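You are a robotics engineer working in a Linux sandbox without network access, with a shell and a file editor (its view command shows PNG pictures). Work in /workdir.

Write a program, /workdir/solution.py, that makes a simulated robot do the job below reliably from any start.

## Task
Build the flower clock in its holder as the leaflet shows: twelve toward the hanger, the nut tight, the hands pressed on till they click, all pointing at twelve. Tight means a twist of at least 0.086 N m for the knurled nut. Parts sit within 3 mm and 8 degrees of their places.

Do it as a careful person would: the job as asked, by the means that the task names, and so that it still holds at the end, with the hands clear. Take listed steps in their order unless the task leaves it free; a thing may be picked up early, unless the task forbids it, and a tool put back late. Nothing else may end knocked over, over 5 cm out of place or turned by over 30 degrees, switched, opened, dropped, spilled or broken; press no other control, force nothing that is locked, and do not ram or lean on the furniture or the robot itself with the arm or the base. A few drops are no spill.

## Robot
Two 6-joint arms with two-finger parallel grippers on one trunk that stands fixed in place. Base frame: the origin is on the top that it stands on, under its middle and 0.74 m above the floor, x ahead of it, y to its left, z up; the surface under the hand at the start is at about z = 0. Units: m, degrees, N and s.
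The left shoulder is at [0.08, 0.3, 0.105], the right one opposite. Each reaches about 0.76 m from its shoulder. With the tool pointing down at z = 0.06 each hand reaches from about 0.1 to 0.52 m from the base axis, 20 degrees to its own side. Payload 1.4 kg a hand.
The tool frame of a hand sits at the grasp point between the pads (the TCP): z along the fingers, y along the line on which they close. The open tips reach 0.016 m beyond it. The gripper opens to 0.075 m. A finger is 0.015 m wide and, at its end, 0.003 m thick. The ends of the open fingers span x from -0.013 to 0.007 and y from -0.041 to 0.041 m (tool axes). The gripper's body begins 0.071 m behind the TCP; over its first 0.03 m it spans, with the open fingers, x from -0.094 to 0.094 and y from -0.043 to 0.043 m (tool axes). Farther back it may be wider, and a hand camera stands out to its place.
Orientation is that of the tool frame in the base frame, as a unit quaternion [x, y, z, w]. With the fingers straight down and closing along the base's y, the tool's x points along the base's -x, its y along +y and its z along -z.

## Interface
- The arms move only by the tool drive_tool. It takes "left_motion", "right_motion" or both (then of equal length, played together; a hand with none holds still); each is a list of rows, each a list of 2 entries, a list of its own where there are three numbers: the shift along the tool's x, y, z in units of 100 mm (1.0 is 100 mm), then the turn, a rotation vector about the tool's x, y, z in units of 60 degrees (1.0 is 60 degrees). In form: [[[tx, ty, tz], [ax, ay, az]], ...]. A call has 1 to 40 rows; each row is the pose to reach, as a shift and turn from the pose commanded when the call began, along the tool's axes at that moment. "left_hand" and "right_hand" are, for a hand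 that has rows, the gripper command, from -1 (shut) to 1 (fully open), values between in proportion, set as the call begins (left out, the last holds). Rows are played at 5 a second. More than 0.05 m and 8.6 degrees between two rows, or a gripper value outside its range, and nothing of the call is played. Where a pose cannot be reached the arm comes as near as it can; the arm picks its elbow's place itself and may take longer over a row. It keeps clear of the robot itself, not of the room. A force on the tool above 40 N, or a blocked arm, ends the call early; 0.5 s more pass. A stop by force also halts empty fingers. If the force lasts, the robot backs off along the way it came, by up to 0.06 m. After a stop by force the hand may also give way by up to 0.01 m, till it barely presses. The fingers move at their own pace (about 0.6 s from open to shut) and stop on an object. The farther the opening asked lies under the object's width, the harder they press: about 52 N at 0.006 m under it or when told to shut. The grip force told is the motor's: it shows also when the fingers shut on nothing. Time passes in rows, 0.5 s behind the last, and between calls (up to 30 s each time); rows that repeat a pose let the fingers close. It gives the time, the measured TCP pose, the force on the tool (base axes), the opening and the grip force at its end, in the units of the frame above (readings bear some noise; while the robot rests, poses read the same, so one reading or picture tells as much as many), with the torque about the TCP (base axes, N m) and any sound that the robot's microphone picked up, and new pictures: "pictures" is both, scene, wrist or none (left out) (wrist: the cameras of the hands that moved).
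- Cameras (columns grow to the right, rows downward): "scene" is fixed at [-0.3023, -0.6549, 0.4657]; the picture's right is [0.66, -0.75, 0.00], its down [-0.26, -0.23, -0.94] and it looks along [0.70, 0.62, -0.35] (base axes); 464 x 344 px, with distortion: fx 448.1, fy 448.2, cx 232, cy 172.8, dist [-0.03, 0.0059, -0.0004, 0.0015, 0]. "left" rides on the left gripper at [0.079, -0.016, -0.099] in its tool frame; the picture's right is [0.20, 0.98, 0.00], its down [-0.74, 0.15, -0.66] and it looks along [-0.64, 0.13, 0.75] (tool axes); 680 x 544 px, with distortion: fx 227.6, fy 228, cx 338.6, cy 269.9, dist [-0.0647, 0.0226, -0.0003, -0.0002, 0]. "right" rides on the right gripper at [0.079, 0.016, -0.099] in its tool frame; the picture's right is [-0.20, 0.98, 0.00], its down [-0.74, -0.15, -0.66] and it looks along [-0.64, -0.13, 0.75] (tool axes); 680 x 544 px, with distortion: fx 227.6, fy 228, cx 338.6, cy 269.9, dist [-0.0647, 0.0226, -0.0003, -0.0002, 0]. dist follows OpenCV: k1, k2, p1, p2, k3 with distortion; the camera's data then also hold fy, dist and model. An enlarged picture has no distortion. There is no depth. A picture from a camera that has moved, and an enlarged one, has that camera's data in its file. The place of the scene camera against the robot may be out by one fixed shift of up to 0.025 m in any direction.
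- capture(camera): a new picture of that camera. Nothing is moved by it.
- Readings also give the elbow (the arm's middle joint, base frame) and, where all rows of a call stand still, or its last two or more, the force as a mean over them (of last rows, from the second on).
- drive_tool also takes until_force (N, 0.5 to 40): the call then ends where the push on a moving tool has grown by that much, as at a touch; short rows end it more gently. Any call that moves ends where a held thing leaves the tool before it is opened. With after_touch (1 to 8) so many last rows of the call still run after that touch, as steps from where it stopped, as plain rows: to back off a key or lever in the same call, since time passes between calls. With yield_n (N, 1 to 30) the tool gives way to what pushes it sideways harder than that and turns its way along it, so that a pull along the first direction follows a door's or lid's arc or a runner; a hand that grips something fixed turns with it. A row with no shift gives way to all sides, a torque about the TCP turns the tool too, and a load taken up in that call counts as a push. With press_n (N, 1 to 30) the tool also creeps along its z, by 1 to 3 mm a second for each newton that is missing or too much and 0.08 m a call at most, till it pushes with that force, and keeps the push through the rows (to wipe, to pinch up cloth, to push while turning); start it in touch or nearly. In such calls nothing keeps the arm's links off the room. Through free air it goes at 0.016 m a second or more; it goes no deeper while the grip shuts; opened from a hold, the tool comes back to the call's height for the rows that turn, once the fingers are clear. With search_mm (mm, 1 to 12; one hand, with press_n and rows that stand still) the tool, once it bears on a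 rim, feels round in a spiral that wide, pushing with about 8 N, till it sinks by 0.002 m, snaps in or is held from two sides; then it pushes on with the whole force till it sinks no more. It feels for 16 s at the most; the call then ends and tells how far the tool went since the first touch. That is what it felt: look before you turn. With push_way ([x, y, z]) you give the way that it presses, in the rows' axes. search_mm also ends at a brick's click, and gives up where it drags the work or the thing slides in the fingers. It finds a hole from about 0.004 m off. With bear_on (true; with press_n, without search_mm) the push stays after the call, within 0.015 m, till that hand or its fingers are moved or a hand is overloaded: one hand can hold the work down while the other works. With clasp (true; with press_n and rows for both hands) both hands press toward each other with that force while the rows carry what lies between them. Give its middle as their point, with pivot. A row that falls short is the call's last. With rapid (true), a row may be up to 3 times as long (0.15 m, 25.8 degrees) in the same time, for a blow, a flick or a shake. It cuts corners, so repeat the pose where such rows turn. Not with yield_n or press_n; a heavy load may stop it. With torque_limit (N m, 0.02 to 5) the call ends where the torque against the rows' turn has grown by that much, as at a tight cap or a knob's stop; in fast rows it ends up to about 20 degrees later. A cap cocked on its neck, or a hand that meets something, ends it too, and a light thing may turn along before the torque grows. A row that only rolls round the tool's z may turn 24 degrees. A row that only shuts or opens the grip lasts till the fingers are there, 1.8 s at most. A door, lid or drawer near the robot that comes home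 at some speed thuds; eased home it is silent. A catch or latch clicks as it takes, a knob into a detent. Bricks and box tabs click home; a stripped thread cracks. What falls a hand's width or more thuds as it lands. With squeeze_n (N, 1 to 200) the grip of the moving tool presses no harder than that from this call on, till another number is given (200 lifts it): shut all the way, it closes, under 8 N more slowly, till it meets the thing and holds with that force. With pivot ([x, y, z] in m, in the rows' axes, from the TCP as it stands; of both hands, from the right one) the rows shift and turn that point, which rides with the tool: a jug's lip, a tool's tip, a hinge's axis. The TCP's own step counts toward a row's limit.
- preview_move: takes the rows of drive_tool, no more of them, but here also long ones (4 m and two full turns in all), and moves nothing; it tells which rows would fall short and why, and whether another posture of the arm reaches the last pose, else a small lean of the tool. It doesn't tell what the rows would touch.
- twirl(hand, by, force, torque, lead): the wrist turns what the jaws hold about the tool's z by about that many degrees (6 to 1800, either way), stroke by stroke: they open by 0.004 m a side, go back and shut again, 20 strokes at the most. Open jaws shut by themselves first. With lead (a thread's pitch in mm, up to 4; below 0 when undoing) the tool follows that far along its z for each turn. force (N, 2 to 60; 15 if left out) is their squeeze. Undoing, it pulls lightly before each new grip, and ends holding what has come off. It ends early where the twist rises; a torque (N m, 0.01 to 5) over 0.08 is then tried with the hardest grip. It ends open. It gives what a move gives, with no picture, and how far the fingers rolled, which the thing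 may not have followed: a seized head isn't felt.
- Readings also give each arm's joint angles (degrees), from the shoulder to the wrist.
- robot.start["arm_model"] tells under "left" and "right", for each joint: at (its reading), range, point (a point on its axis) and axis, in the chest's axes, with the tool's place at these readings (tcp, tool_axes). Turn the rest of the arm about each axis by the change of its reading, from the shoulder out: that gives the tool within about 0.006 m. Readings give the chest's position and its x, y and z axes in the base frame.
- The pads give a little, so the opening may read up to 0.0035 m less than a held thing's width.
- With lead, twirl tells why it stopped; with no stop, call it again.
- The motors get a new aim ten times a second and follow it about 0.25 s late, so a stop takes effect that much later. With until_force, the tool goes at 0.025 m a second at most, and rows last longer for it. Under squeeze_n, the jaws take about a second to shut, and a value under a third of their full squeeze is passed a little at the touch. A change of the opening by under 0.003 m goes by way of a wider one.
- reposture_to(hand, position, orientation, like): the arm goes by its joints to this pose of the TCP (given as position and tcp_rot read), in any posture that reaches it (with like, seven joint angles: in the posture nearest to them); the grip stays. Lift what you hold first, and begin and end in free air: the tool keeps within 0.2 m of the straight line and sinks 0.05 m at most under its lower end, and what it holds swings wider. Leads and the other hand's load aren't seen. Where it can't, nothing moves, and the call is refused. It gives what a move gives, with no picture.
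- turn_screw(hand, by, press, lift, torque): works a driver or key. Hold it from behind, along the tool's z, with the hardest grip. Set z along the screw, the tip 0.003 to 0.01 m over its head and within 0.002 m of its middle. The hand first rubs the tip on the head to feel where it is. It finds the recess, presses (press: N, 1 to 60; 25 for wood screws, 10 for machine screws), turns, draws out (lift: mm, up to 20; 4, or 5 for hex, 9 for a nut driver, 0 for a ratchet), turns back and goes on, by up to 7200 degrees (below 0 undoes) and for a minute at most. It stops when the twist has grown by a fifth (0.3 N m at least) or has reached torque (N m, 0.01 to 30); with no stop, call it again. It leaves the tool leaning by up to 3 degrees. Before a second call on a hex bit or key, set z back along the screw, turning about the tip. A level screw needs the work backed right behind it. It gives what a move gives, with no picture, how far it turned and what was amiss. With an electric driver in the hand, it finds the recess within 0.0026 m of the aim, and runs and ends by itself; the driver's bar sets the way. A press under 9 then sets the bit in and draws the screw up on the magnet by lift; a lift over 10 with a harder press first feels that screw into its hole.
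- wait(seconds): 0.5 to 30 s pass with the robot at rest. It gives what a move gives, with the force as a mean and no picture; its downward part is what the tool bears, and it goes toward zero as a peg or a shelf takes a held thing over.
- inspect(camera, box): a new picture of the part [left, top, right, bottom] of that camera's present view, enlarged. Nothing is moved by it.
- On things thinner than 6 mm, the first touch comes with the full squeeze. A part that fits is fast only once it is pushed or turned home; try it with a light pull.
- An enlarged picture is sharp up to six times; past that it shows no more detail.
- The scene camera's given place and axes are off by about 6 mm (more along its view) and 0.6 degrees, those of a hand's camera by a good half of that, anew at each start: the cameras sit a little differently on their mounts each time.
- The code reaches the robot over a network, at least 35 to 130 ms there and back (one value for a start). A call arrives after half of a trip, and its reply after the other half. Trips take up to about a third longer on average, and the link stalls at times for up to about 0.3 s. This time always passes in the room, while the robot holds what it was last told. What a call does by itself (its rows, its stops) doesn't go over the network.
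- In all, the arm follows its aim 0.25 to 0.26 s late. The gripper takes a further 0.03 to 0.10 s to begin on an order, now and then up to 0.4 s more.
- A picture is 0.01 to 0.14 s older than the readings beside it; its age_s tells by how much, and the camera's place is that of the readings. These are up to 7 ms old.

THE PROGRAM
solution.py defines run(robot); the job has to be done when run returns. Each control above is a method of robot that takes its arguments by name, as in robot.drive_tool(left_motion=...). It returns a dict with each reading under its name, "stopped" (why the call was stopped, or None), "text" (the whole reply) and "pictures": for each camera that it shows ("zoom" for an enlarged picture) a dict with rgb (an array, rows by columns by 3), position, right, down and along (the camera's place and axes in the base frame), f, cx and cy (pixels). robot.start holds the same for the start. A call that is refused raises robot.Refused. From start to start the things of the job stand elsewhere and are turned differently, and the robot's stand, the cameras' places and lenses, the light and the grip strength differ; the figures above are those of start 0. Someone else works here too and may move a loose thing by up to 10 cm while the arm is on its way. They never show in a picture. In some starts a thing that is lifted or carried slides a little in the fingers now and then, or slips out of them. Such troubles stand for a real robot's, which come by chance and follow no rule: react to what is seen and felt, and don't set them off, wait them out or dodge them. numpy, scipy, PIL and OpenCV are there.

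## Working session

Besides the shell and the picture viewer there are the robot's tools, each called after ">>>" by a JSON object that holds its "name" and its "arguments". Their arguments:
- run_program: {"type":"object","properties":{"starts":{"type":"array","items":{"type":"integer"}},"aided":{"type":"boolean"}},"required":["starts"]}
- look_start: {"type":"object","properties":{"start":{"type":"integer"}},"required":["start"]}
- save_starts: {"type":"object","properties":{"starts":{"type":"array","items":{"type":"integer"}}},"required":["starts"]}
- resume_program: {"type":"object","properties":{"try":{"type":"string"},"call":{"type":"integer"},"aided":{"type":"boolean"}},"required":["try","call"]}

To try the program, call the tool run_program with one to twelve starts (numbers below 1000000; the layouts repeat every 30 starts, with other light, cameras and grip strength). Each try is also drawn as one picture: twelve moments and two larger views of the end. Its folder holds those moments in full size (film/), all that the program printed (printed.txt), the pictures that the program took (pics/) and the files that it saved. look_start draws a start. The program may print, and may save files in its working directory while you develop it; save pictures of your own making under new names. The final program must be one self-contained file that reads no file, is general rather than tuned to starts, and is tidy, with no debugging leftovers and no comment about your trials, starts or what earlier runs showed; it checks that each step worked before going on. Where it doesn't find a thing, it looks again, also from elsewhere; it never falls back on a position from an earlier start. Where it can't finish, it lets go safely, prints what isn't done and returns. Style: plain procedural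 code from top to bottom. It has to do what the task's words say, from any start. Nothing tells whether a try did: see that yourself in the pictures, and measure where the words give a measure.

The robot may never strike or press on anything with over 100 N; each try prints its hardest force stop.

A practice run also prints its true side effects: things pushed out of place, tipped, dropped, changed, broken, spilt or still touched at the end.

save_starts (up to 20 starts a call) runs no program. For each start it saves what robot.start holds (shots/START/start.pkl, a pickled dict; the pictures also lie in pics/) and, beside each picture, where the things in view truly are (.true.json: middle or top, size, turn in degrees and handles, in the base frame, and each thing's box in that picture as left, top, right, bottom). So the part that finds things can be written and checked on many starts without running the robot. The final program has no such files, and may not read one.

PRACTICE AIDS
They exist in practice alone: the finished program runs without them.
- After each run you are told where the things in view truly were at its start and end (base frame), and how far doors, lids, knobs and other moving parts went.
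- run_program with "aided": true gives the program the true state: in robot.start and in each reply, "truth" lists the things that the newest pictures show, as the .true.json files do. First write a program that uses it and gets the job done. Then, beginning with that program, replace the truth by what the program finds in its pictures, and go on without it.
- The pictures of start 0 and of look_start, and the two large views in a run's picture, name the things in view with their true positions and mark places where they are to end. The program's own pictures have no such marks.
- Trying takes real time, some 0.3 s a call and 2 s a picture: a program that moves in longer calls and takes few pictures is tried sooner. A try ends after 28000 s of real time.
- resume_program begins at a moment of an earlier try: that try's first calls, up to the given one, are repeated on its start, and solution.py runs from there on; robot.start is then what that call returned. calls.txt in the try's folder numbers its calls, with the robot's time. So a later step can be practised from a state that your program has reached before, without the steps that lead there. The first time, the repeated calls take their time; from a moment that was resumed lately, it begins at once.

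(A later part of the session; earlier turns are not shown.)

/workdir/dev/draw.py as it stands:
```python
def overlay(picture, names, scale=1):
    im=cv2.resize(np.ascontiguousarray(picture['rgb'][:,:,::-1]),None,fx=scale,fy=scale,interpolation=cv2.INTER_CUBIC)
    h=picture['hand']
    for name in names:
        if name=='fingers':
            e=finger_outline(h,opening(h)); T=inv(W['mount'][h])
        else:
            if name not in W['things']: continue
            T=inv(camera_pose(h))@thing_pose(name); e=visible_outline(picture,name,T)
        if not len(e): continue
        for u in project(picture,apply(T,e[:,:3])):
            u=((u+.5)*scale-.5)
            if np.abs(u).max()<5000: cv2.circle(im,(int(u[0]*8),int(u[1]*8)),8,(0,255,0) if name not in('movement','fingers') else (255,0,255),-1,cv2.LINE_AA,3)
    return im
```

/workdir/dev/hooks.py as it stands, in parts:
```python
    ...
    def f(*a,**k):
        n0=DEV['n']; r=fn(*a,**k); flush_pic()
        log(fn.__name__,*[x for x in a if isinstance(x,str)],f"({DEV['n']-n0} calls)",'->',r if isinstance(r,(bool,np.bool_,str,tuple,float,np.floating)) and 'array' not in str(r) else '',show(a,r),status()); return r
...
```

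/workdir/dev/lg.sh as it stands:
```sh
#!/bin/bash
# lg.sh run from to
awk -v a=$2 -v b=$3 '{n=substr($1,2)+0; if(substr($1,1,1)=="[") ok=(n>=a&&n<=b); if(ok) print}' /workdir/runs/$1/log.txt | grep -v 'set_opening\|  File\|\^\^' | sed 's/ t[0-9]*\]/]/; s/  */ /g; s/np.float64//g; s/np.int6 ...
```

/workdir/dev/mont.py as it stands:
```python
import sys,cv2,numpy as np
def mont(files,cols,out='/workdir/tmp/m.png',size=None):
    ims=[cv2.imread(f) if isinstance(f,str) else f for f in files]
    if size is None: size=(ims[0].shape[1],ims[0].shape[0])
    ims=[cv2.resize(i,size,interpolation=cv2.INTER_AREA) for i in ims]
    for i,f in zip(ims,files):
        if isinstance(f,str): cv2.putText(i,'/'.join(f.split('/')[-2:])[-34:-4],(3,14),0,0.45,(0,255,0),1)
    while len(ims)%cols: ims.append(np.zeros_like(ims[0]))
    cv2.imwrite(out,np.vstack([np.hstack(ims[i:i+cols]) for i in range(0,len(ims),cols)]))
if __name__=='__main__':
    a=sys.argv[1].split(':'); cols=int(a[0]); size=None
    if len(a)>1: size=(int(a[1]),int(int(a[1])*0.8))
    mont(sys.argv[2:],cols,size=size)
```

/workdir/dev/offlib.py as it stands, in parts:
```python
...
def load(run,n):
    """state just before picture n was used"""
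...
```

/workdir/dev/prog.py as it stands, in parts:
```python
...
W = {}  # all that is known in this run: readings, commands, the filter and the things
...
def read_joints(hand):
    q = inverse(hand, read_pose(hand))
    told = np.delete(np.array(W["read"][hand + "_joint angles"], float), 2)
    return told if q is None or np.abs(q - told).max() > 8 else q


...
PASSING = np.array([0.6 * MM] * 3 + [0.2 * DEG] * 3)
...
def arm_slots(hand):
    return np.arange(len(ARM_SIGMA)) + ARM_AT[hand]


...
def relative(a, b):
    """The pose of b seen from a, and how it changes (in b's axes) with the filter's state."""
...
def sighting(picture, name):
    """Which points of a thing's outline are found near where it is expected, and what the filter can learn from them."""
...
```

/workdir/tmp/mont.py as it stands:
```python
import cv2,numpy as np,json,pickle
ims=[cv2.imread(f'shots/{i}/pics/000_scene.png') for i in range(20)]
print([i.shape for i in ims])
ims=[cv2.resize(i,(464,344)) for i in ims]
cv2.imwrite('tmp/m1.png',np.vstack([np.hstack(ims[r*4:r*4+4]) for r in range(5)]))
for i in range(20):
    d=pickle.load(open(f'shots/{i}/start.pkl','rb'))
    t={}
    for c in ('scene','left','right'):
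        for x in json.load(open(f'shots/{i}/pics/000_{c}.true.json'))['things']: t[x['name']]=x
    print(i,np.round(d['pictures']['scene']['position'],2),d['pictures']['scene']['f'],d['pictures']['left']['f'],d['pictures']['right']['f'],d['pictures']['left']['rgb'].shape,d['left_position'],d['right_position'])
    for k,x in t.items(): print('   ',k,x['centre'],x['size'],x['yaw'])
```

View /workdir/tmp/m.png

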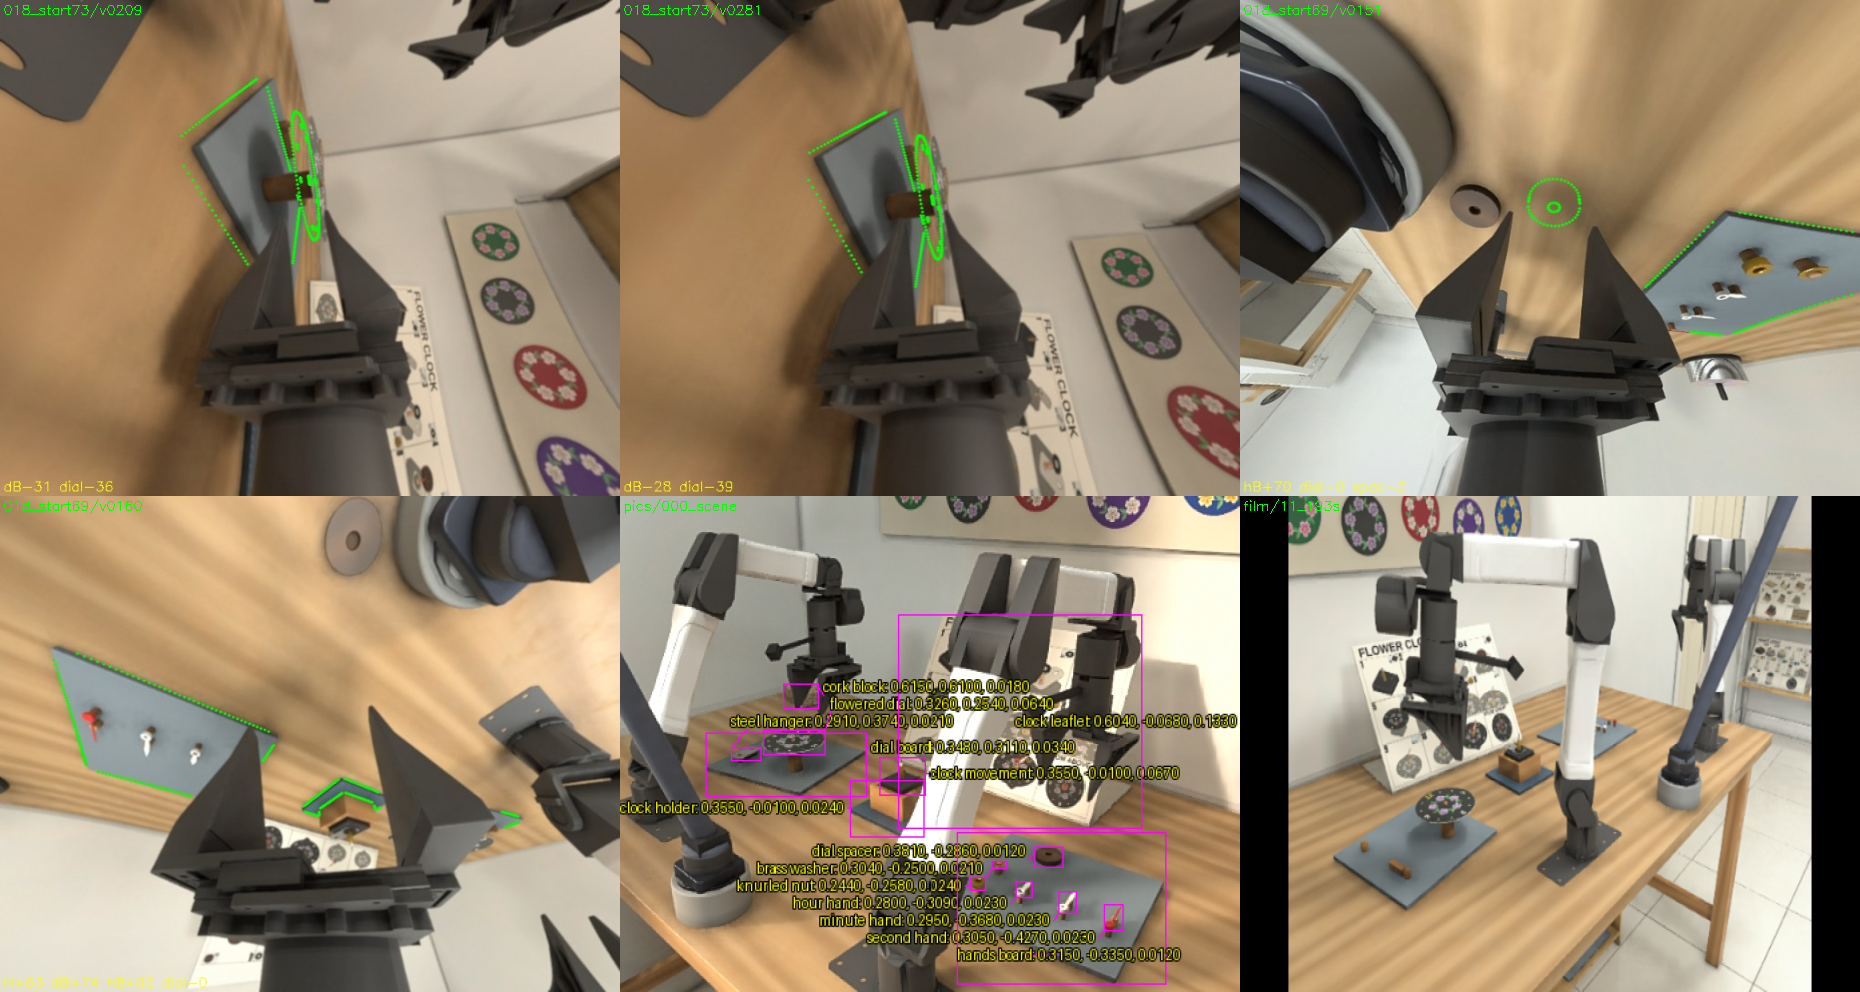

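```bash
cd /workdir; dev/lg.sh 018_start63 625 700 170 | grep -i 'heard\|let_go\|TRUTH\|spin' | head -30; sed -n 130,337p src/a_geom.py; cat dev/offlib.py
```

```text
[637] move L -> miss[-0.57 -1.14 0.87] rot[ 0.48 0.02 -0.75] hour xyz[-0.59 -1.29 80.87] yaw0.8 tilt0.6 inhand[ 0.5 0.49 17.83] spin1 w11.2
[642] let_go L hour hand -> xyz[-0.03 0.16 80.3 ] yaw41.7 tilt0.8 
[642] TRUTH hour hand: c[365. 99. 82.] z[0.08, 0.085] yaw-47.0 tilt0 
[662] move L -> miss[-0.06 -0.91 0.63] rot[-0.14 0.16 -0.46] hour xyz[-0.13 -0.86 80.62] yaw0.6 tilt0.2 inhand[-0.4 0.71 17.87] spin1 w10.9
[667] let_go L hour hand -> xyz[-0. 0.05 80.51] yaw41.4 tilt0.7 
[667] TRUTH hour hand: c[365. 99. 82.] z[0.08, 0.085] yaw-48.0 tilt0 
[690] CALL drive_tool ['heard: pop']
[690] move L -> miss[ 0.75 -1.25 0.69] rot[ 0.27 -0.31 0.52] hour xyz[ 0.83 -1.34 80.7 ] yaw-0.6 tilt0.3 inhand[ 1.2 0.51 17.98] spin1 w10.3
[692] CALL drive_tool ['heard: snap']
[693] sink L -> False dz2.9 lag[ 0.09 1.67 -0.14 0.11 0.06 0.07] hour xyz[ 0.88 -0.84 78.87] yaw-0.6 tilt0.1 inhand[ 1.2 0.51 17.98] spin1 w10.3
[698] let_go L hour hand -> xyz[-0.01 0.09 80.44] yaw25.7 tilt0.2 
[698] TRUTH hour hand: c[367. 96. 82.] z[0.08, 0.085] yaw-63.0 tilt0 
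[698] STEP hour hand xyz[-0.01 0.09 80.44] yaw25.7 tilt0.2 'heard: snapheard: popheard: snap'
[698] TRUTH hour hand: c[367. 96. 82.] z[0.08, 0.085] yaw-63.0 tilt0 
def inverse(hand, T):
    """Joint angles for a tool pose, or None where it is too far."""
    s = SIDE[hand]
    w = T[:3, 3] - T[:3, :3] @ TCP_OFFSET - arm_base(hand)
    heading = np.arctan2(w[1], w[0]) / DEG
    M = rz(-heading) @ T[:3, :3] @ ry(-90)
    pitch = np.arctan2(-M[2, 0], M[0, 0])
    u = np.hypot(w[0], w[1]) - 0.02 - WRIST * np.cos(pitch)
    v = w[2] + WRIST * np.sin(pitch)
    fore = np.linalg.norm(FOREARM)
    k = (u * u + v * v - UPPER_ARM ** 2 - fore ** 2) / (2 * UPPER_ARM * fore)
    if abs(k) > 1:
        return None
    bend = np.arccos(k)
    shoulder = (np.arctan2(u, v) - np.arctan2(fore * np.sin(bend), UPPER_ARM + fore * k)) / DEG
    elbow = (bend + np.arctan2(FOREARM[2], FOREARM[0])) / DEG
    return np.array([-s * heading, shoulder, elbow, wrap(pitch / DEG - shoulder - elbow + 90),
                     90 + s * np.arcsin(np.clip(M[1, 0], -1, 1)) / DEG,
                     -s * np.arctan2(-M[1, 2], M[1, 1]) / DEG])


def joint_room(q):
    return -99.0 if q is None else min((q - LOW).min(), (HIGH - q).min())


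def gravity_load(hand, q):
    """Rough torques of the links' weight on the joints from the shoulder's pitch on."""
    T, joints = chain(hand, q)
    P = np.array([p for p, _ in joints])
    A = np.array([a for _, a in joints])
    centres = np.vstack([(P[:3] + P[1:4]) / 2, P[3], apply(T, [-0.03, 0, -0.09])])
    weights = 9.8 * np.array([1.4, 1.0, 0.47, 0.4, 0.7])
    beyond = np.triu(np.ones((5, 5))) * weights
    lever = beyond @ centres - beyond.sum(1)[:, None] * P
    return lever[:, 0] * A[:, 1] - lever[:, 1] * A[:, 0]


def read_pose(hand):
    r = W["read"]
    return pose(r[hand + "_position"], Rotation.from_quat(r[hand + "_tcp_rot"]).as_matrix())


def read_joints(hand):
    q = inverse(hand, read_pose(hand))
    told = np.delete(np.array(W["read"][hand + "_joint angles"], float), 2)
    return told if q is None or np.abs(q - told).max() > 8 else q


def opening(hand):
    return W["read"][hand + "_width"]


# ---------------------------------------------------------------- the filter

# Per arm: joint offsets, sag under load, place of the foot, place of the tool, and a part that
# holds only near the posture in which it was seen.
PASSING = np.array([0.6 * MM] * 3 + [0.2 * DEG] * 3)
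ARM_SIGMA = np.r_[[2.0] * 6, 0.15, 0.2, 0.8, 0.8, 1.5, [4 * MM] * 3, [0.7 * DEG] * 2,
                  [0.6 * MM] * 3, [0.3 * DEG] * 3, PASSING]
ARM_AT = {"left": 0, "right": len(ARM_SIGMA)}


def start_filter(names):
    n = 2 * len(ARM_SIGMA)
    W["at"] = {name: n + 6 * k for k, name in enumerate(names)}
    W["x"] = np.zeros(n + 6 * len(names))
    W["P"] = np.diag(np.r_[ARM_SIGMA, ARM_SIGMA, np.zeros(6 * len(names))] ** 2)
    W["things"] = {}
    W["last_seen"] = {hand: read_joints(hand) for hand in SIDE}


def arm_slots(hand):
    return np.arange(len(ARM_SIGMA)) + ARM_AT[hand]


def thing_slots(name):
    return np.arange(6) + W["at"][name]


def tool_pose(hand, q=None, x=None):
    """Where the tool truly is at these joint readings."""
    q = read_joints(hand) if q is None else q
    e = (W["x"] if x is None else x)[arm_slots(hand)]
    T = forward(hand, q + e[:6] + np.r_[0, e[6:11] * gravity_load(hand, q)])
    foot = pose(arm_base(hand))
    return foot @ to_pose(np.r_[e[11:16], 0]) @ inv(foot) @ T @ to_pose(e[16:22] + e[22:28])


def joints_for(hand, T):
    """The joint readings at which the tool truly is at T, or None."""
    aim = T
    for _ in range(5):
        q = inverse(hand, aim)
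        if q is None:
            aim = pose((arm_base(hand) - aim[:3, 3]) * 0.02) @ aim
            continue
        miss = inv(tool_pose(hand, q)) @ T
        aim = aim @ miss
    return inverse(hand, aim) if q is not None else None


def thing_pose(name, x=None):
    thing = W["things"][name]
    T = thing["origin"] @ to_pose((W["x"] if x is None else x)[thing_slots(name)])
    if thing["on"] in SIDE:
        return tool_pose(thing["on"], None, x) @ T
    return thing_pose(thing["on"], x) @ T if thing["on"] else T


def is_on(name, other):
    return name in W["things"] and W["things"][name]["on"] == other


def slots_behind(name):
    if name in SIDE:
        return arm_slots(name)
    if name is None:
        return np.zeros(0, int)
    return np.r_[thing_slots(name), slots_behind(W["things"][name]["on"])]


def frame(name, x=None):
    if name in SIDE:
        return tool_pose(name, None, x)
    return np.eye(4) if name is None else thing_pose(name, x)


def relative(a, b):
    """The pose of b seen from a, and how it changes (in b's axes) with the filter's state."""
    T = inv(frame(a)) @ frame(b)
    H = np.zeros((6, len(W["x"])))
    for i in np.setxor1d(slots_behind(a), slots_behind(b)):
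        x = W["x"].copy()
        x[i] += 1e-5
        H[:, i] = to_vector(inv(T) @ inv(frame(a, x)) @ frame(b, x)) / 1e-5
    return T, H


def spread(side, up, tilt, turn):
    """Standard deviations of a pose, from millimetres and degrees."""
    return np.array([side * MM, side * MM, up * MM, tilt * DEG, tilt * DEG, turn * DEG])


def suppose(name, on, T, sigma):
    """Forgets what was known of a thing and takes it to be about at T on another."""
    i = thing_slots(name)
    W["things"][name] = {"on": on, "origin": T}
    W["x"][i] = 0
    W["P"][i, :] = W["P"][:, i] = 0
    W["P"][i, i] = sigma ** 2


def doubt(name, sigma):
    """Allows that a thing has shifted; what the pads grip by its sides can only slide along them."""
    thing, i = W["things"][name], thing_slots(name)
    ways = np.diag(sigma)
    if thing["on"] in SIDE and name != DIAL:
        closing = thing["origin"][1, :3]
        ways[:3] -= np.outer(closing, closing) @ ways[:3]
        ways[3:, 3:5] = np.outer(closing, closing) @ ways[3:, 3:5]
    W["P"][np.ix_(i, i)] += ways @ ways.T


def displace(name, change):
    """Takes a thing to have moved by a pose given in its own frame."""
    hand_over(name, W["things"][name]["on"])
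    W["things"][name]["origin"] = W["things"][name]["origin"] @ change


def hand_over(name, on):
    """From now on the thing moves with another thing or with a hand."""
    T, H = relative(on, name)
    i = thing_slots(name)
    F = np.eye(len(W["x"]))
    F[i] = H
    W["P"] = F @ W["P"] @ F.T
    W["x"][i] = 0
    W["things"][name] = {"on": on, "origin": T}


def belief():
    return W["x"].copy(), W["P"].copy(), dict(W["things"])


def go_back_to(earlier):
    W["x"], W["P"], W["things"] = earlier[0].copy(), earlier[1].copy(), dict(earlier[2])


def fade(hand, least=0.0):
    """What was learnt of an arm's error near one posture fades as the arm moves on."""
    q = read_joints(hand)
    keep = np.exp(-least - np.linalg.norm((q - W["last_seen"][hand]) * [1, 1, 1, 0.7, 0.5, 0.3]) / 25)
    i = arm_slots(hand)[-6:]
    W["x"][i] *= keep
    W["P"][i, :] *= keep
    W["P"][:, i] *= keep
    W["P"][i, i] += (1 - keep ** 2) * PASSING ** 2
    W["last_seen"][hand] = q


def learn(H, shift, information):
    """Takes in a relative pose that was fitted with the filter's own prediction as its prior."""
    P = W["P"]
    C = H @ P @ H.T + 1e-14 * np.eye(6)
    W["x"] = W["x"] + P @ H.T @ np.linalg.solve(C, shift)
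    P = P - P @ H.T @ np.linalg.solve(np.eye(6) + information @ C, information) @ H @ P
    W["P"] = (P + P.T) / 2

import sys,pickle,time,glob; sys.path.insert(0,'/workdir/dev')
exec(open('/workdir/dev/prog.py').read()); exec(open('/workdir/dev/draw.py').read())
from mont import mont
np.set_printoptions(precision=2,suppress=True,linewidth=200)
U=np.r_[[1000]*3,[57.296]*3]
def load(run,n):
    """state just before picture n was used"""
    if W.get('_run')!=run:
        W.clear(); W['_run']=run; W['lens']={}
        for f in sorted(glob.glob(f'/workdir/runs/{run}/p*.pkl')):
            p=pickle.load(open(f,'rb'))
            if abs(p['zoom']-1)<1e-6: W['lens'][p['hand']]=p
            if len(W['lens'])==2: break
        W['read']=p['state']['read']; W['heard']=''; W['taken']=set(); W['last place']={}
        start_filter([*FIXTURES,*PARTS]); start_arms()
    p=pickle.load(open(f'/workdir/runs/{run}/p{n:04d}.pkl','rb')); st=p['state']
    W['read']=st['read']; W['x']=st['x'].copy(); W['P']=st['P'].astype(float); W['things']={k:dict(v) for k,v in st['things'].items()}; W['mount']=dict(st['mount'])
    return prepared(p['hand'],p)
def pics(run): return [int(f[-8:-4]) for f in sorted(glob.glob(f'/workdir/runs/{run}/p*.pkl'))]
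def rect(p,T,o,ex,ey,w,h,res,grid=1):
    a,b=np.meshgrid(np.arange(w[0],w[1],res),np.arange(h[1],h[0],-res))
    P=(np.array(o)+a[...,None]*np.array(ex)+b[...,None]*np.array(ey))/1000
    u=project(p,apply(inv(camera_pose(p['hand']))@T,P)).astype(np.float32); im=cv2.remap(p['rgb'],u[...,0],u[...,1],cv2.INTER_CUBIC)[:,:,::-1].copy()
    if grid:
        for v in np.arange(np.ceil(h[0]/grid)*grid,h[1],grid):
            y=int(round((h[1]-v)/res)); big=round(v/grid)%5==0; cv2.line(im,(0,y),(14 if big else 6,y),(0,255,0),1)
            if big: cv2.putText(im,f'{v:g}',(16,y+4),0,.4,(0,255,0),1)
        for v in np.arange(np.ceil(w[0]/grid)*grid,w[1],grid):
            x=int(round((v-w[0])/res)); big=round(v/grid)%5==0; H=im.shape[0]; cv2.line(im,(x,H),(x,H-(14 if big else 6)),(0,255,0),1)
            if big: cv2.putText(im,f'{v:g}',(x-8,H-17),0,.4,(0,255,0),1)
    return im
```

```bash
cd /workdir; for r in runs/018_start*; do echo -n "$r: "; grep 'choose_top_grip.*hand' $r/log.txt | awk '{printf "%s:%s%s ", $4,substr($9,1,1),substr($10,5)}' ; echo -n ' | studies '; for h in hour minute second; do echo -n "$(grep -c "study_shaft .* $h hand" $r/log.txt) "; done; grep 'STEP .* hand' $r/log.txt | awk '{printf " %s", $(NF-3)=="" ? "" : $0}' | grep -o 'yaw[-0-9.]*' | tr '\n' ' '; echo; done; cat dev/offplan.py
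```

```text
runs/018_start60: hour:r10 minute:r10 second:r10 second:l10 second:r10  | studies 3 3 10 yaw0.7 yaw0.4 yaw-0.6 
runs/018_start61: hour:r10 minute:r10 second:r10 second:r10  | studies 3 3 2 yaw1.6 yaw1.4 yaw1.7 
runs/018_start62: hour:r20 hour:l10 hour:l10 hour:l10 hour:l10  | studies 3 0 0 yaw-8.7 
runs/018_start63: hour:r25 hour:l10 hour:l10 hour:l10 hour:l10  | studies 4 0 0 yaw25.7 
runs/018_start64: hour:r15 minute:r15 second:r15 second:l10  | studies 2 3 2 yaw0.6 yaw0.6 yaw0.5 
runs/018_start65: hour:l10 minute:l20 second:l45 second:l10 second:l10 second:l10 second:l10  | studies 3 3 14 yaw-0.1 yaw-0.6 yaw8.2 
runs/018_start66: hour:r15 minute:r10 second:r15 second:l10  | studies 3 3 2 yaw1.1 yaw-0.3 yaw0.1 
runs/018_start68: hour:r15 hour:l10 hour:l10 hour:l10 hour:l10  | studies 4 0 0 yaw-22.0 
runs/018_start69:  | studies 0 0 0 
runs/018_start70: hour:r15 minute:r15 second:r10  | studies 3 3 3 yaw-1.9 yaw-0.9 yaw-0.9 
runs/018_start73:  | studies 0 0 0 
runs/018_start76:  | studies 0 0 0 
import sys,pickle,time; sys.path.insert(0,'/workdir/dev')
exec(open('/workdir/dev/prog.py').read())
from kin import layout
np.set_printoptions(precision=1,suppress=True,linewidth=200)
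class R: pass
R.start=pickle.load(open(f'/workdir/shots/0/start.pkl','rb'))
def setup(s):
    t=layout(s); W['robot']=R; W['read']=R.start
    start_filter([*FIXTURES,*PARTS]); start_cameras()
    z=np.zeros(6)
    for n,tn in (('holder','clock holder'),('dial board',)*2,('hands board',)*2):
        suppose(n,None,pose((*t[tn]['centre'][:2],0),rz(t[tn]['yaw']+90)),z)
    suppose('movement','holder',np.eye(4),z)
    for n,row in PARTS.items():
        if row[4]: suppose(n,row[4],peg_pose(n),z)
    suppose('dial spacer',None,pose(np.array(t['dial spacer']['centre'])-[0,0,.004]),z)
if __name__=='__main__':
  for s in map(int,sys.argv[1:]):
    setup(s); out=[]; t0=time.time()
    for n in PARTS:
        if n=='flowered dial':
            o=choose_side_grip(); out.append('DIAL '+(f'{o[1][0]} {o[0]:.2f} {o[2:]}' if o else 'NONE'))
        else:
            o=choose_top_grip(n,thing_pose(n),is_on(n,None)); out.append(n.split()[0 if n in POINTER else 1][:3]+' '+(f'{o[0][0]}/{180-tilt_of(o[1]):.0f}'+(f'/{wrap(yaw_of(o[1])+180):.0f}' if n in POINTER else '') if o else 'NONE'))
            if n==NUT: t=choose_turner(); out.append(f"T{t['hand'][0]} {t['lean']} {t['middle']} {t['half']}")
        suppose(n,'movement',pose((0,0,SEAT[n])),np.zeros(6))
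    print(s,' | '.join(out),f'{time.time()-t0:.0f}s',flush=True)
```

```bash
cd /workdir; n=$(grep -n 'STEP minute' runs/018_start60/log.txt | sed 's/.*:\[\([0-9]*\) .*/\1/' | head -1); dev/lg.sh 018_start60 $((n+1)) 900 170 | grep -v 'travel\|lift\|x1.0\|study R\|study L' | head -75;  dev/lg.sh 018_start63 676 692 170 | grep -v 'x1.0'; grep 'set_opening' runs/018_start63/log.txt | tail -4
```

```text
[568] pic 568 r x4.1 seco+98
[569] move R -> miss[-0.38 -0.39 -0.23] rot[0.1 0.28 0.1 ] 
[571] pic 571 r x3.7 seco+95
[572] move R -> miss[-0.24 -0.29 0.15] rot[-0.05 0.19 -0.09] 
[573] pic 573 r x3.5 seco+95
[576] trim R -> True miss[-0.61 -0.15 -0.56] 
[579] pic 579 r x3.5 seco+100
[580] move R -> miss[-1.71 0.98 -1.91] rot[-0.48 0.65 0.15] seco xyz[ -74.47 -420.64 37.54] yaw7.2 tilt1.3 inhand[-1.06 -0.06 17.66] spin-0 w11.1
[585] pic 585 r x4.3 seco+96
[585] study_shaft R second hand -> True seco xyz[ -1.76 2.03 106.69] yaw0.7 tilt1.5 inhand[-1.13 -0.09 17.65] spin-0 w11.1
[588] trim R -> True miss[-0.04 -0.2 0.47] seco xyz[ -0.1 -0.29 107.15] yaw0.5 tilt1.3 inhand[-1.13 -0.09 17.65] spin-0 w11.1
[590] sink R -> True dz-1.0 lag[-0.05 0.95 -0.3 0.25 0.01 0.1 ] seco xyz[-0.37 -0.11 97.49] yaw0.6 tilt0.2 inhand[-1.13 -0.09 17.65] spin-0 w11.1
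[592] pic 592 r x4.2 seco+92
[592] study_shaft R second hand -> True seco xyz[-0.01 -0.37 97.36] yaw0.5 tilt0.4 inhand[-1.12 -0.1 17.66] spin-0 w11.1
[594] trim R -> True miss[0.02 0. 0.32] seco xyz[ 0.06 0.04 97.68] yaw0.5 tilt0.3 inhand[-1.12 -0.1 17.66] spin-0 w11.1
[597] sink R -> True dz0.0 lag[-0.02 1.18 -0.23 0.17 0.07 -0.08] seco xyz[-0.37 0.2 91. ] yaw0.5 tilt0.9 inhand[-1.12 -0.1 17.66] spin-0 w11.1
[598] pic 598 r x4.2 seco+84/92
[598] study_shaft R second hand -> True seco xyz[-0.48 0.17 91.13] yaw0.8 tilt1.0 inhand[-1.03 -0.12 17.45] spin0 w11.1
[599] sink R -> False dz4.7 lag[ 0.01 1.64 -0.08 0.09 0. 0.01] seco xyz[-0.38 0.17 90.73] yaw0.8 tilt1.0 inhand[-1.03 -0.12 17.45] spin0 w11.1
[600] sink R -> False dz4.5 lag[-0.06 2.08 -0.05 0.04 -0.01 -0.06] seco xyz[-0.67 0.46 90.53] yaw0.8 tilt1.0 inhand[-1.03 -0.12 17.45] spin0 w11.1
[602] sink R -> False dz4.0 lag[-0.01 2.64 -0.1 0.11 -0. -0.01] seco xyz[-0.66 0.56 90.03] yaw0.8 tilt1.0 inhand[-1.03 -0.12 17.45] spin0 w11.1
[607] sink R -> False dz3.2 lag[ 0.04 3.59 0.65 -0.51 0.1 0.12] seco xyz[-0.45 0.72 89.24] yaw0.9 tilt1.1 inhand[-1.03 -0.12 17.45] spin0 w11.1
[608] move R -> miss[-0.2 -0.67 0.85] rot[ 0.11 0. -0.01] seco xyz[ -0.63 0. 106.85] yaw0.9 tilt1.2 inhand[-1.03 -0.12 17.45] spin0 w11.1
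[610] pic 610 r x4.3 seco+100
[610] study_shaft R second hand -> True seco xyz[ -0.05 -0.53 106.82] yaw0.9 tilt1.3 inhand[-1.04 -0.12 17.45] spin0 w11.1
[613] pic 613 r x4.3 seco+92
[613] study_shaft R second hand -> True seco xyz[ -2.17 0.34 100.61] yaw0.1 tilt0.7 inhand[-1.05 -0.13 17.45] spin0 w11.1
[616] trim R -> True miss[-0.18 0.41 -0.75] seco xyz[-0.15 0.42 99.86] yaw0.1 tilt1.3 inhand[-1.05 -0.13 17.45] spin0 w11.1
[620] sink R -> True dz-2.7 lag[-0. 0.94 -0.16 0.18 0.18 0.07] seco xyz[-0.46 0.87 95.78] yaw0.2 tilt0.8 inhand[-1.05 -0.13 17.45] spin0 w11.1
[622] pic 622 r x4.2 seco+96
[622] study_shaft R second hand -> True seco xyz[-0. 0.38 96.69] yaw0.1 tilt1.2 inhand[-1.08 -0.13 17.47] spin0 w11.1
[623] trim R -> True miss[0.22 0.04 0.34] seco xyz[ 0.25 0.06 97.03] yaw0.1 tilt1.1 inhand[-1.08 -0.13 17.47] spin0 w11.1
[625] sink R -> True dz0.0 lag[-0.02 0.96 -0.2 0.15 -0.01 -0.06] seco xyz[ 0.05 0.02 91.05] yaw0.1 tilt0.9 inhand[-1.08 -0.13 17.47] spin0 w11.1
[626] pic 626 r x4.1 seco+96
[626] study_shaft R second hand -> True seco xyz[ 0.03 0.03 91.06] yaw0.2 tilt1.2 inhand[-1.06 -0.14 17.42] spin0 w11.1
[628] sink R -> False dz4.6 lag[-0.07 1.8 -0.1 0.1 -0.01 -0.07] seco xyz[-0.25 0.41 90.55] yaw0.2 tilt1.2 inhand[-1.06 -0.14 17.42] spin0 w11.1
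[629] sink R -> False dz4.5 lag[-0.02 2.19 0.03 0. -0. -0.02] seco xyz[-0.25 0.61 90.45] yaw0.2 tilt1.2 inhand[-1.06 -0.14 17.42] spin0 w11.1
[632] sink R -> False dz3.8 lag[ 0.06 2.8 0.42 -0.37 0.19 0.15] seco xyz[-0.35 0.61 89.84] yaw0.3 tilt1.1 inhand[-1.06 -0.14 17.42] spin0 w11.1
[635] CALL drive_tool ['heard: snap']
[636] sink R -> False dz2.6 lag[-0.01 3.66 0.43 -0.39 -0.09 -0.14] seco xyz[-0.19 0.52 88.65] yaw0.2 tilt1.3 inhand[-1.06 -0.14 17.42] spin0 w11.1
[638] CALL drive_tool ['heard: pop']
[639] move R -> miss[-0.62 -0.09 -0.17] rot[-0.11 -0.11 0.01] 
[641] pic 641 r x3.9 seco+71/74/76/75
[641] let_go R second hand -> xyz[ 0.28 -0.02 90.9 ] yaw-4.2 tilt1.3 
[641] TRUTH second hand: c[377. -11. 94.] z[0.091, 0.097] yaw-94.0 tilt0 
[641] choose_top_grip second hand -> L lean10 yaw0 
[652] pic 652 l x4.3 seco+89
[653] move L -> miss[-1.51 0.55 -5.74] rot[-0.62 0.5 0.19] 
[655] pic 655 l x3.8 seco+78/85/81/73
[656] move L -> miss[-1.59 -0.36 -1.73] rot[-0.23 0.43 0.08] 
[657] pic 657 l x3.8 seco+97
[662] trim L -> True miss[-0.51 0.47 -0.26] 
[665] pic 665 l x3.8 seco+71/56/83/95
[666] move L -> miss[-0.5 0.01 0.07] rot[0.03 0.1 0.11] seco xyz[ -0.73 0.42 109.16] yaw2.7 tilt1.2 inhand[ 0.93 0.53 20. ] spin7 w11.3
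[671] pic 671 l x4.6 seco+68/98
[671] study_shaft L second hand -> True seco xyz[ -1.63 0.84 103.7 ] yaw-0.4 tilt1.4 inhand[ 0.69 0.63 18.67] spin7 w11.3
[672] trim L -> True miss[-0.48 -0.09 -0.26] seco xyz[ -0.54 -0.03 103.44] yaw-0.5 tilt1.6 inhand[ 0.69 0.63 18.67] spin7 w11.3
[676] sink L -> True dz-1.4 lag[-0.07 1.23 -0.42 0.31 0.06 -0.02] seco xyz[-1.15 -0.25 97.14] yaw-0.6 tilt0.8 inhand[ 0.69 0.63 18.67] spin7 w11.3
[678] pic 678 l x4.5 seco+94
[678] study_shaft L second hand -> True seco xyz[-0.67 -0. 97.93] yaw-0.5 tilt0.9 inhand[ 0.7 0.64 18.64] spin7 w11.3
[679] trim L -> True miss[0.13 0.21 0.19] seco xyz[ 0.15 0.19 98.12] yaw-0.5 tilt1.0 inhand[ 0.7 0.64 18.64] spin7 w11.3
[682] sink L -> True dz-0.2 lag[-0.06 1.2 0.01 0.05 -0.03 -0.01] seco xyz[ 0.14 -0.04 90.77] yaw-0.5 tilt0.1 inhand[ 0.7 0.64 18.64] spin7 w11.3
[683] pic 683 l x4.4 seco+96
[683] study_shaft L second hand -> True seco xyz[ 0.12 0.02 90.77] yaw-0.4 tilt0.2 inhand[ 0.73 0.65 18.62] spin7 w11.3
[686] CALL drive_tool ['heard: snap']
[686] sink L -> False dz2.8 lag[-0.06 1.83 -0.24 0.29 -0.08 0.05] seco xyz[ 0.25 -0.29 88.77] yaw-0.5 tilt0.2 inhand[ 0.73 0.65 18.62] spin7 w11.3
[689] move L -> miss[-0.11 -0.09 -0.85] rot[ 0.01 0. -0.01] 
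[691] pic 691 l x4.1 seco+95
[691] let_go L second hand -> xyz[ 0.01 -0.1 89.84] yaw-0.6 tilt0.7 
[691] TRUTH second hand: c[376. -10. 93.] z[0.09, 0.096] yaw-91.0 tilt0 
[691] STEP second hand xyz[ 0.01 -0.1 89.84] yaw-0.6 tilt0.7 'heard: snapheard: popheard: snap'
[691] TRUTH second hand: c[376. -10. 93.] z[0.09, 0.096] yaw-91.0 tilt0 
[697] END
[697] TRUTH hour hand: c[368. -9. 82.] z[0.08, 0.085] yaw-89.0 tilt0 | minute hand: c[375. -9. 88.] z[0.085, 0.09] yaw-89.0 tilt0 | second hand: c[376. -10. 93.] z[0.09, 
[697] choose_top_grip second hand -> R lean10 yaw0 
[676] move L -> miss[ 0.27 -0.8 0.93] rot[ 0.25 -0.16 0.18] 
[677] pic 677 l x4.5 M+93 hour+97
[677] study L hour hand -> True 
[685] trim L -> True miss[-0.16 -0.3 -0.07] 
[688] pic 688 l x4.5 M+93 hour+88
[688] study L hour hand -> True 
[690] CALL drive_tool ['heard: pop']
[690] move L -> miss[ 0.75 -1.25 0.69] rot[ 0.27 -0.31 0.52] hour xyz[ 0.83 -1.34 80.7 ] yaw-0.6 tilt0.3 inhand[ 1.2 0.51 17.98] spin1 w10.3
[692] CALL drive_tool ['heard: snap']
[659 t928] set_opening left (1 calls) ->   
[664 t943] set_opening left (1 calls) ->   
[687 t972] set_opening left (1 calls) ->   
[695 t990] set_opening left (1 calls) ->   
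```

```bash
cd /workdir; cat > dev/t73.py <<'E'
from offlib import *
p=load('018_start73',209)
T,H=relative('right','dial board'); C=H@W['P']@H.T
print('sigma',np.sqrt(np.diag(C))*U, read_joints('right'))
print('x arm',W['x'][arm_slots('right')][:11], np.sqrt(np.diag(W['P']))[arm_slots('right')][:11])
for extra in (0,1,2,4,8):
    p=load('018_start73',209)
    i=arm_slots('right')[-6:]; W['P'][i,i]+=(extra*PASSING)**2
    f,(H,ch,inf)=sighting(p,'dial board'); C=H@W['P']@H.T
    print(extra,f.mean(),ch*U,ch@np.linalg.solve(C,ch))
E
cd dev; python3 t73.py; cd ..; dev/lg.sh 018_start73 0 30 150; dev/lg.sh 018_start73 209 262 120 | grep pic | head -20;  grep -h 'dB\|dial[+-]' runs/018_start{60,61,62,63,64,65,66,68,70,76}/log.txt | grep -c . ; for s in 60 61 62 63 64 65 66 68 70 76; do grep -A12 choose_side_grip runs/018_start$s/log.txt | grep 'pic.* r x1' | head -2 | cut -c1-80 | tr '\n' ' '; echo; done
```

```text
sigma [ 3.75  4.48 10.39  1.44  0.63  0.52] [ 75.47  35.7  136.53 -78.73 102.28  93.51]
x arm [-0.5  -0.41  0.16  0.81 -0.56 -2.43  0.04  0.01 -0.03 -0.01 -0.02] [0.48 0.83 1.15 0.81 0.43 0.48 0.13 0.18 0.8  0.8  1.5 ]
0 0.3135593220338983 [ 7.27 -1.23  5.8   0.38 -1.   -0.26] 4.741820135090049
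1 0.3728813559322034 [ 6.19  4.07  7.44  0.69 -0.39 -0.11] 5.732729818578024
2 0.3813559322033898 [ 5.78  3.69  8.09  0.77 -0.1  -0.09] 5.265974035048204
4 0.2966101694915254 [ 8.75  5.18  3.4  -1.13 -1.75 -0.77] 11.335432129124994
8 0.2796610169491525 [ 8.01  1.56  4.42 -1.94 -1.24 -1.08] 5.618882197461692
[3] travel L -> 
[4] pic 4 l x1.0 dB+99
[4] find_fixture dial board -> True 
[4] find_fixture holder -> False 
[7] travel R -> 
[8] pic 8 r x1.0 dial-0 hB+99
[8] find_fixture hands board -> True 
[8] find_fixture holder -> True 
[11] travel L -> 
[13] pic 12 l x1.0 H-41 M-49 dB+83 hB-37 dial+89
[13] pic 13 l x5.9 spac-27 spac-25
[13] find_near L spacer -> False 
[14] pic 14 l x5.9 spac-31 spac-12
[14] find_near L spacer -> False 
[15] pic 15 l x4.9 spac-17
[15] find_near L spacer -> False 
[15] find_loose spacer -> False 
[18] travel R -> 
[20] pic 19 r x1.0 H+62 dB+56 hB+100 dial+57
[20] pic 20 r x5.8 spac+100
[20] find_near R spacer -> True 
[20] find_loose spacer -> True 
[20] choose_top_grip hanger -> L lean10 yaw0 
[23] travel R -> 
[26] travel L -> 
[28] pic 27 l x1.0 H-29 dB+67 hB+76 dial+63 hang+91
[28] pic 28 l x4.2 hang+89
[28] study L hanger -> True 
[29] move L -> miss[-0.21 -0.5 -1.82] rot[ 0.36 0.42 -0.08] 
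[221] pic 209 r x1.0 dB-31 dial-36
[226] pic 225 l x1.0 H-55 M-26 dB-55 hB+74 dB+55
[226] pic 226 l x2.2 dial-69
[234] pic 233 l x1.0 H+62 M-51 dB+91 dB+92
[234] pic 234 l x2.5 dial-69
[242] pic 241 l x1.0 H+60 M-44 dB+94 hB-19 dB+94
[242] pic 242 l x1.9 dial-67
[249] pic 248 l x1.0 dB+99 dB+100
[249] pic 249 l x1.9 dial-60
[257] pic 256 l x1.0 H+74 M-53 dB-31 hB+60
[257] pic 257 l x4.1 dial-46 dial-45
[258] pic 258 l x3.7 dial-11
[259] pic 259 l x3.8 dial-43 dial-42
698
[177 t225]   pic 176 r x1.0 dB+58 dial+80 [181 t228]   pic 178 r x1.0 dB-44 dial+60 
[211 t236]   pic 210 r x1.0 dB+65 dial-46 [214 t238]   pic 212 r x1.0 dB+74 dial-54 
[193 t206]   pic 192 r x1.0 dB+69 dial-49 [203 t214]   pic 194 r x1.0 dB+80 dial-51 
[212 t226]   pic 211 r x1.0 dB+72 dial-44 [217 t230]   pic 213 r x1.0 dB+73 dial-55 
[191 t225]   pic 190 r x1.0 dB-55 dial+56 [194 t228]   pic 192 r x1.0 dB+65 dial-43 
[195 t238]   pic 194 r x1.0 dB-45 dial+82 [203 t244]   pic 196 r x1.0 dB+72 dial-45 
[185 t224]   pic 184 r x1.0 dB+62 dial-53 [187 t225]   pic 186 r x1.0 dB+65 dial-46 
[206 t231]   pic 205 r x1.0 dB-52 dial+59 [209 t233]   pic 207 r x1.0 dB-21 dial-43 
[196 t244]   pic 195 r x1.0 dB+63 dial-51 [198 t246]   pic 197 r x1.0 dB+81 dial-54 
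[247 t299]   pic 246 r x1.0 dB+59 dial+69 [251 t302]   pic 248 r x1.0 dB+62 dial+65 
```

```bash
cd /workdir; rm -f tmp/m.png; python3 dev/mont.py 3:620 runs/018_start73/v0{226,234,249}.jpg runs/018_start62/v0514.jpg runs/018_start63/v0535.jpg runs/018_start65/v0492.jpg; grep -h 'STEP screw' runs/018*/log.txt; grep -h STROKE runs/018_start63/log.txt | cut -c1-150
```

```text
[463 t730] STEP screw xyz[ 0.02  0.07 71.03] yaw-0.0 tilt0.0 xyz[-0.4  -0.19 67.24] yaw-0.1 tilt0.6
[519 t757] STEP screw xyz[-0.11 -0.11 71.4 ] yaw-2.9 tilt1.0 xyz[ 0.33  0.41 67.29] yaw2.2 tilt0.2
[514 t728] STEP screw xyz[-0.    0.02 72.01] yaw0.0 tilt0.0 xyz[ 0.49 -0.49 67.42] yaw0.8 tilt0.3
[535 t750] STEP screw xyz[-0.04  0.02 72.26] yaw-0.0 tilt0.3 xyz[ 0.16 -0.21 67.35] yaw0.8 tilt0.9
[503 t774] STEP screw xyz[ 0.02  0.   71.83] yaw-0.0 tilt0.0 xyz[ 0.37 -0.33 67.71] yaw0.2 tilt0.6
[492 t761] STEP screw xyz[ 0.   -0.01 71.16] yaw-0.0 tilt0.0 xyz[ 0.59  0.07 67.51] yaw-0.5 tilt0.5
[517 t781] STEP screw xyz[ 0.    0.02 71.17] yaw0.0 tilt0.0 xyz[ 0.52 -0.4  67.18] yaw0.0 tilt0.2
[483 t705] STEP screw xyz[ 0.04  0.05 71.88] yaw0.0 tilt0.1 xyz[ 0.59  0.07 67.34] yaw-3.2 tilt0.5
[476 t759] STEP screw xyz[-0.02 -0.01 70.55] yaw-0.0 tilt0.0 xyz[ 1.25 -0.72 66.81] yaw-2.1 tilt0.1
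[414 t456]    STROKE (90, 40, 8.0, 0.1) False q6 -79 xyz[-0.    0.01 76.66] yaw0.0 tilt0.0
[422 t478]    STROKE (90, 40, 8.0, 0.1) False q6 -79 xyz[-0.    0.   76.16] yaw0.0 tilt0.0
[428 t499]    STROKE (90, 40, 8.0, 0.1) False q6 -79 xyz[ 0.02 -0.01 75.93] yaw0.0 tilt0.0
[434 t522]    STROKE (90, 40, 8.0, 0.1) False q6 -79 xyz[ 0.01 -0.   75.35] yaw0.0 tilt0.0
[440 t543]    STROKE (90, 40, 8.0, 0.1) False q6 -79 xyz[ 0.   -0.   74.67] yaw-0.0 tilt0.0
[446 t564]    STROKE (90, 40, 8.0, 0.1) False q6 -79 xyz[ 0.    0.   74.48] yaw0.0 tilt0.0
[455 t586]    STROKE (90, 40, 8.0, 0.1) False q6 -79 xyz[-0.   -0.   73.93] yaw0.0 tilt0.0
[463 t607]    STROKE (90, 40, 8.0, 0.1) False q6 -80 xyz[ 0.01 -0.   73.4 ] yaw-0.0 tilt0.0
[469 t627]    STROKE (90, 40, 8.0, 0.1) False q6 -80 xyz[-0.   0.  73.3] yaw-0.0 tilt0.0
[476 t646]    STROKE (90, 40, 8.0, 0.1) False q6 -80 xyz[-0.   -0.   72.75] yaw0.0 tilt0.0
[482 t667]    STROKE (90, 40, 8.0, 0.1) False q6 -80 xyz[ 0.01 -0.   72.46] yaw-0.0 tilt0.0
[488 t690]    STROKE (90, 40, 8.0, 0.1) False q6 -79 xyz[ 0.   -0.   71.96] yaw-0.0 tilt0.0
[495 t704]    STROKE (90, 40, 8.0, 0.1) True q6 70 xyz[ 0.01 -0.   71.9 ] yaw-0.0 tilt0.0
[505 t716]    STROKE (30, 200, 3.0, 0.125) True q6 28 xyz[-0.01 -0.   70.78] yaw-0.0 tilt0.0
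[529 t744]    STROKE (30, 200, 3.0, 0.125) True q6 28 xyz[ 0.    0.   71.08] yaw-0.0 tilt0.0
```

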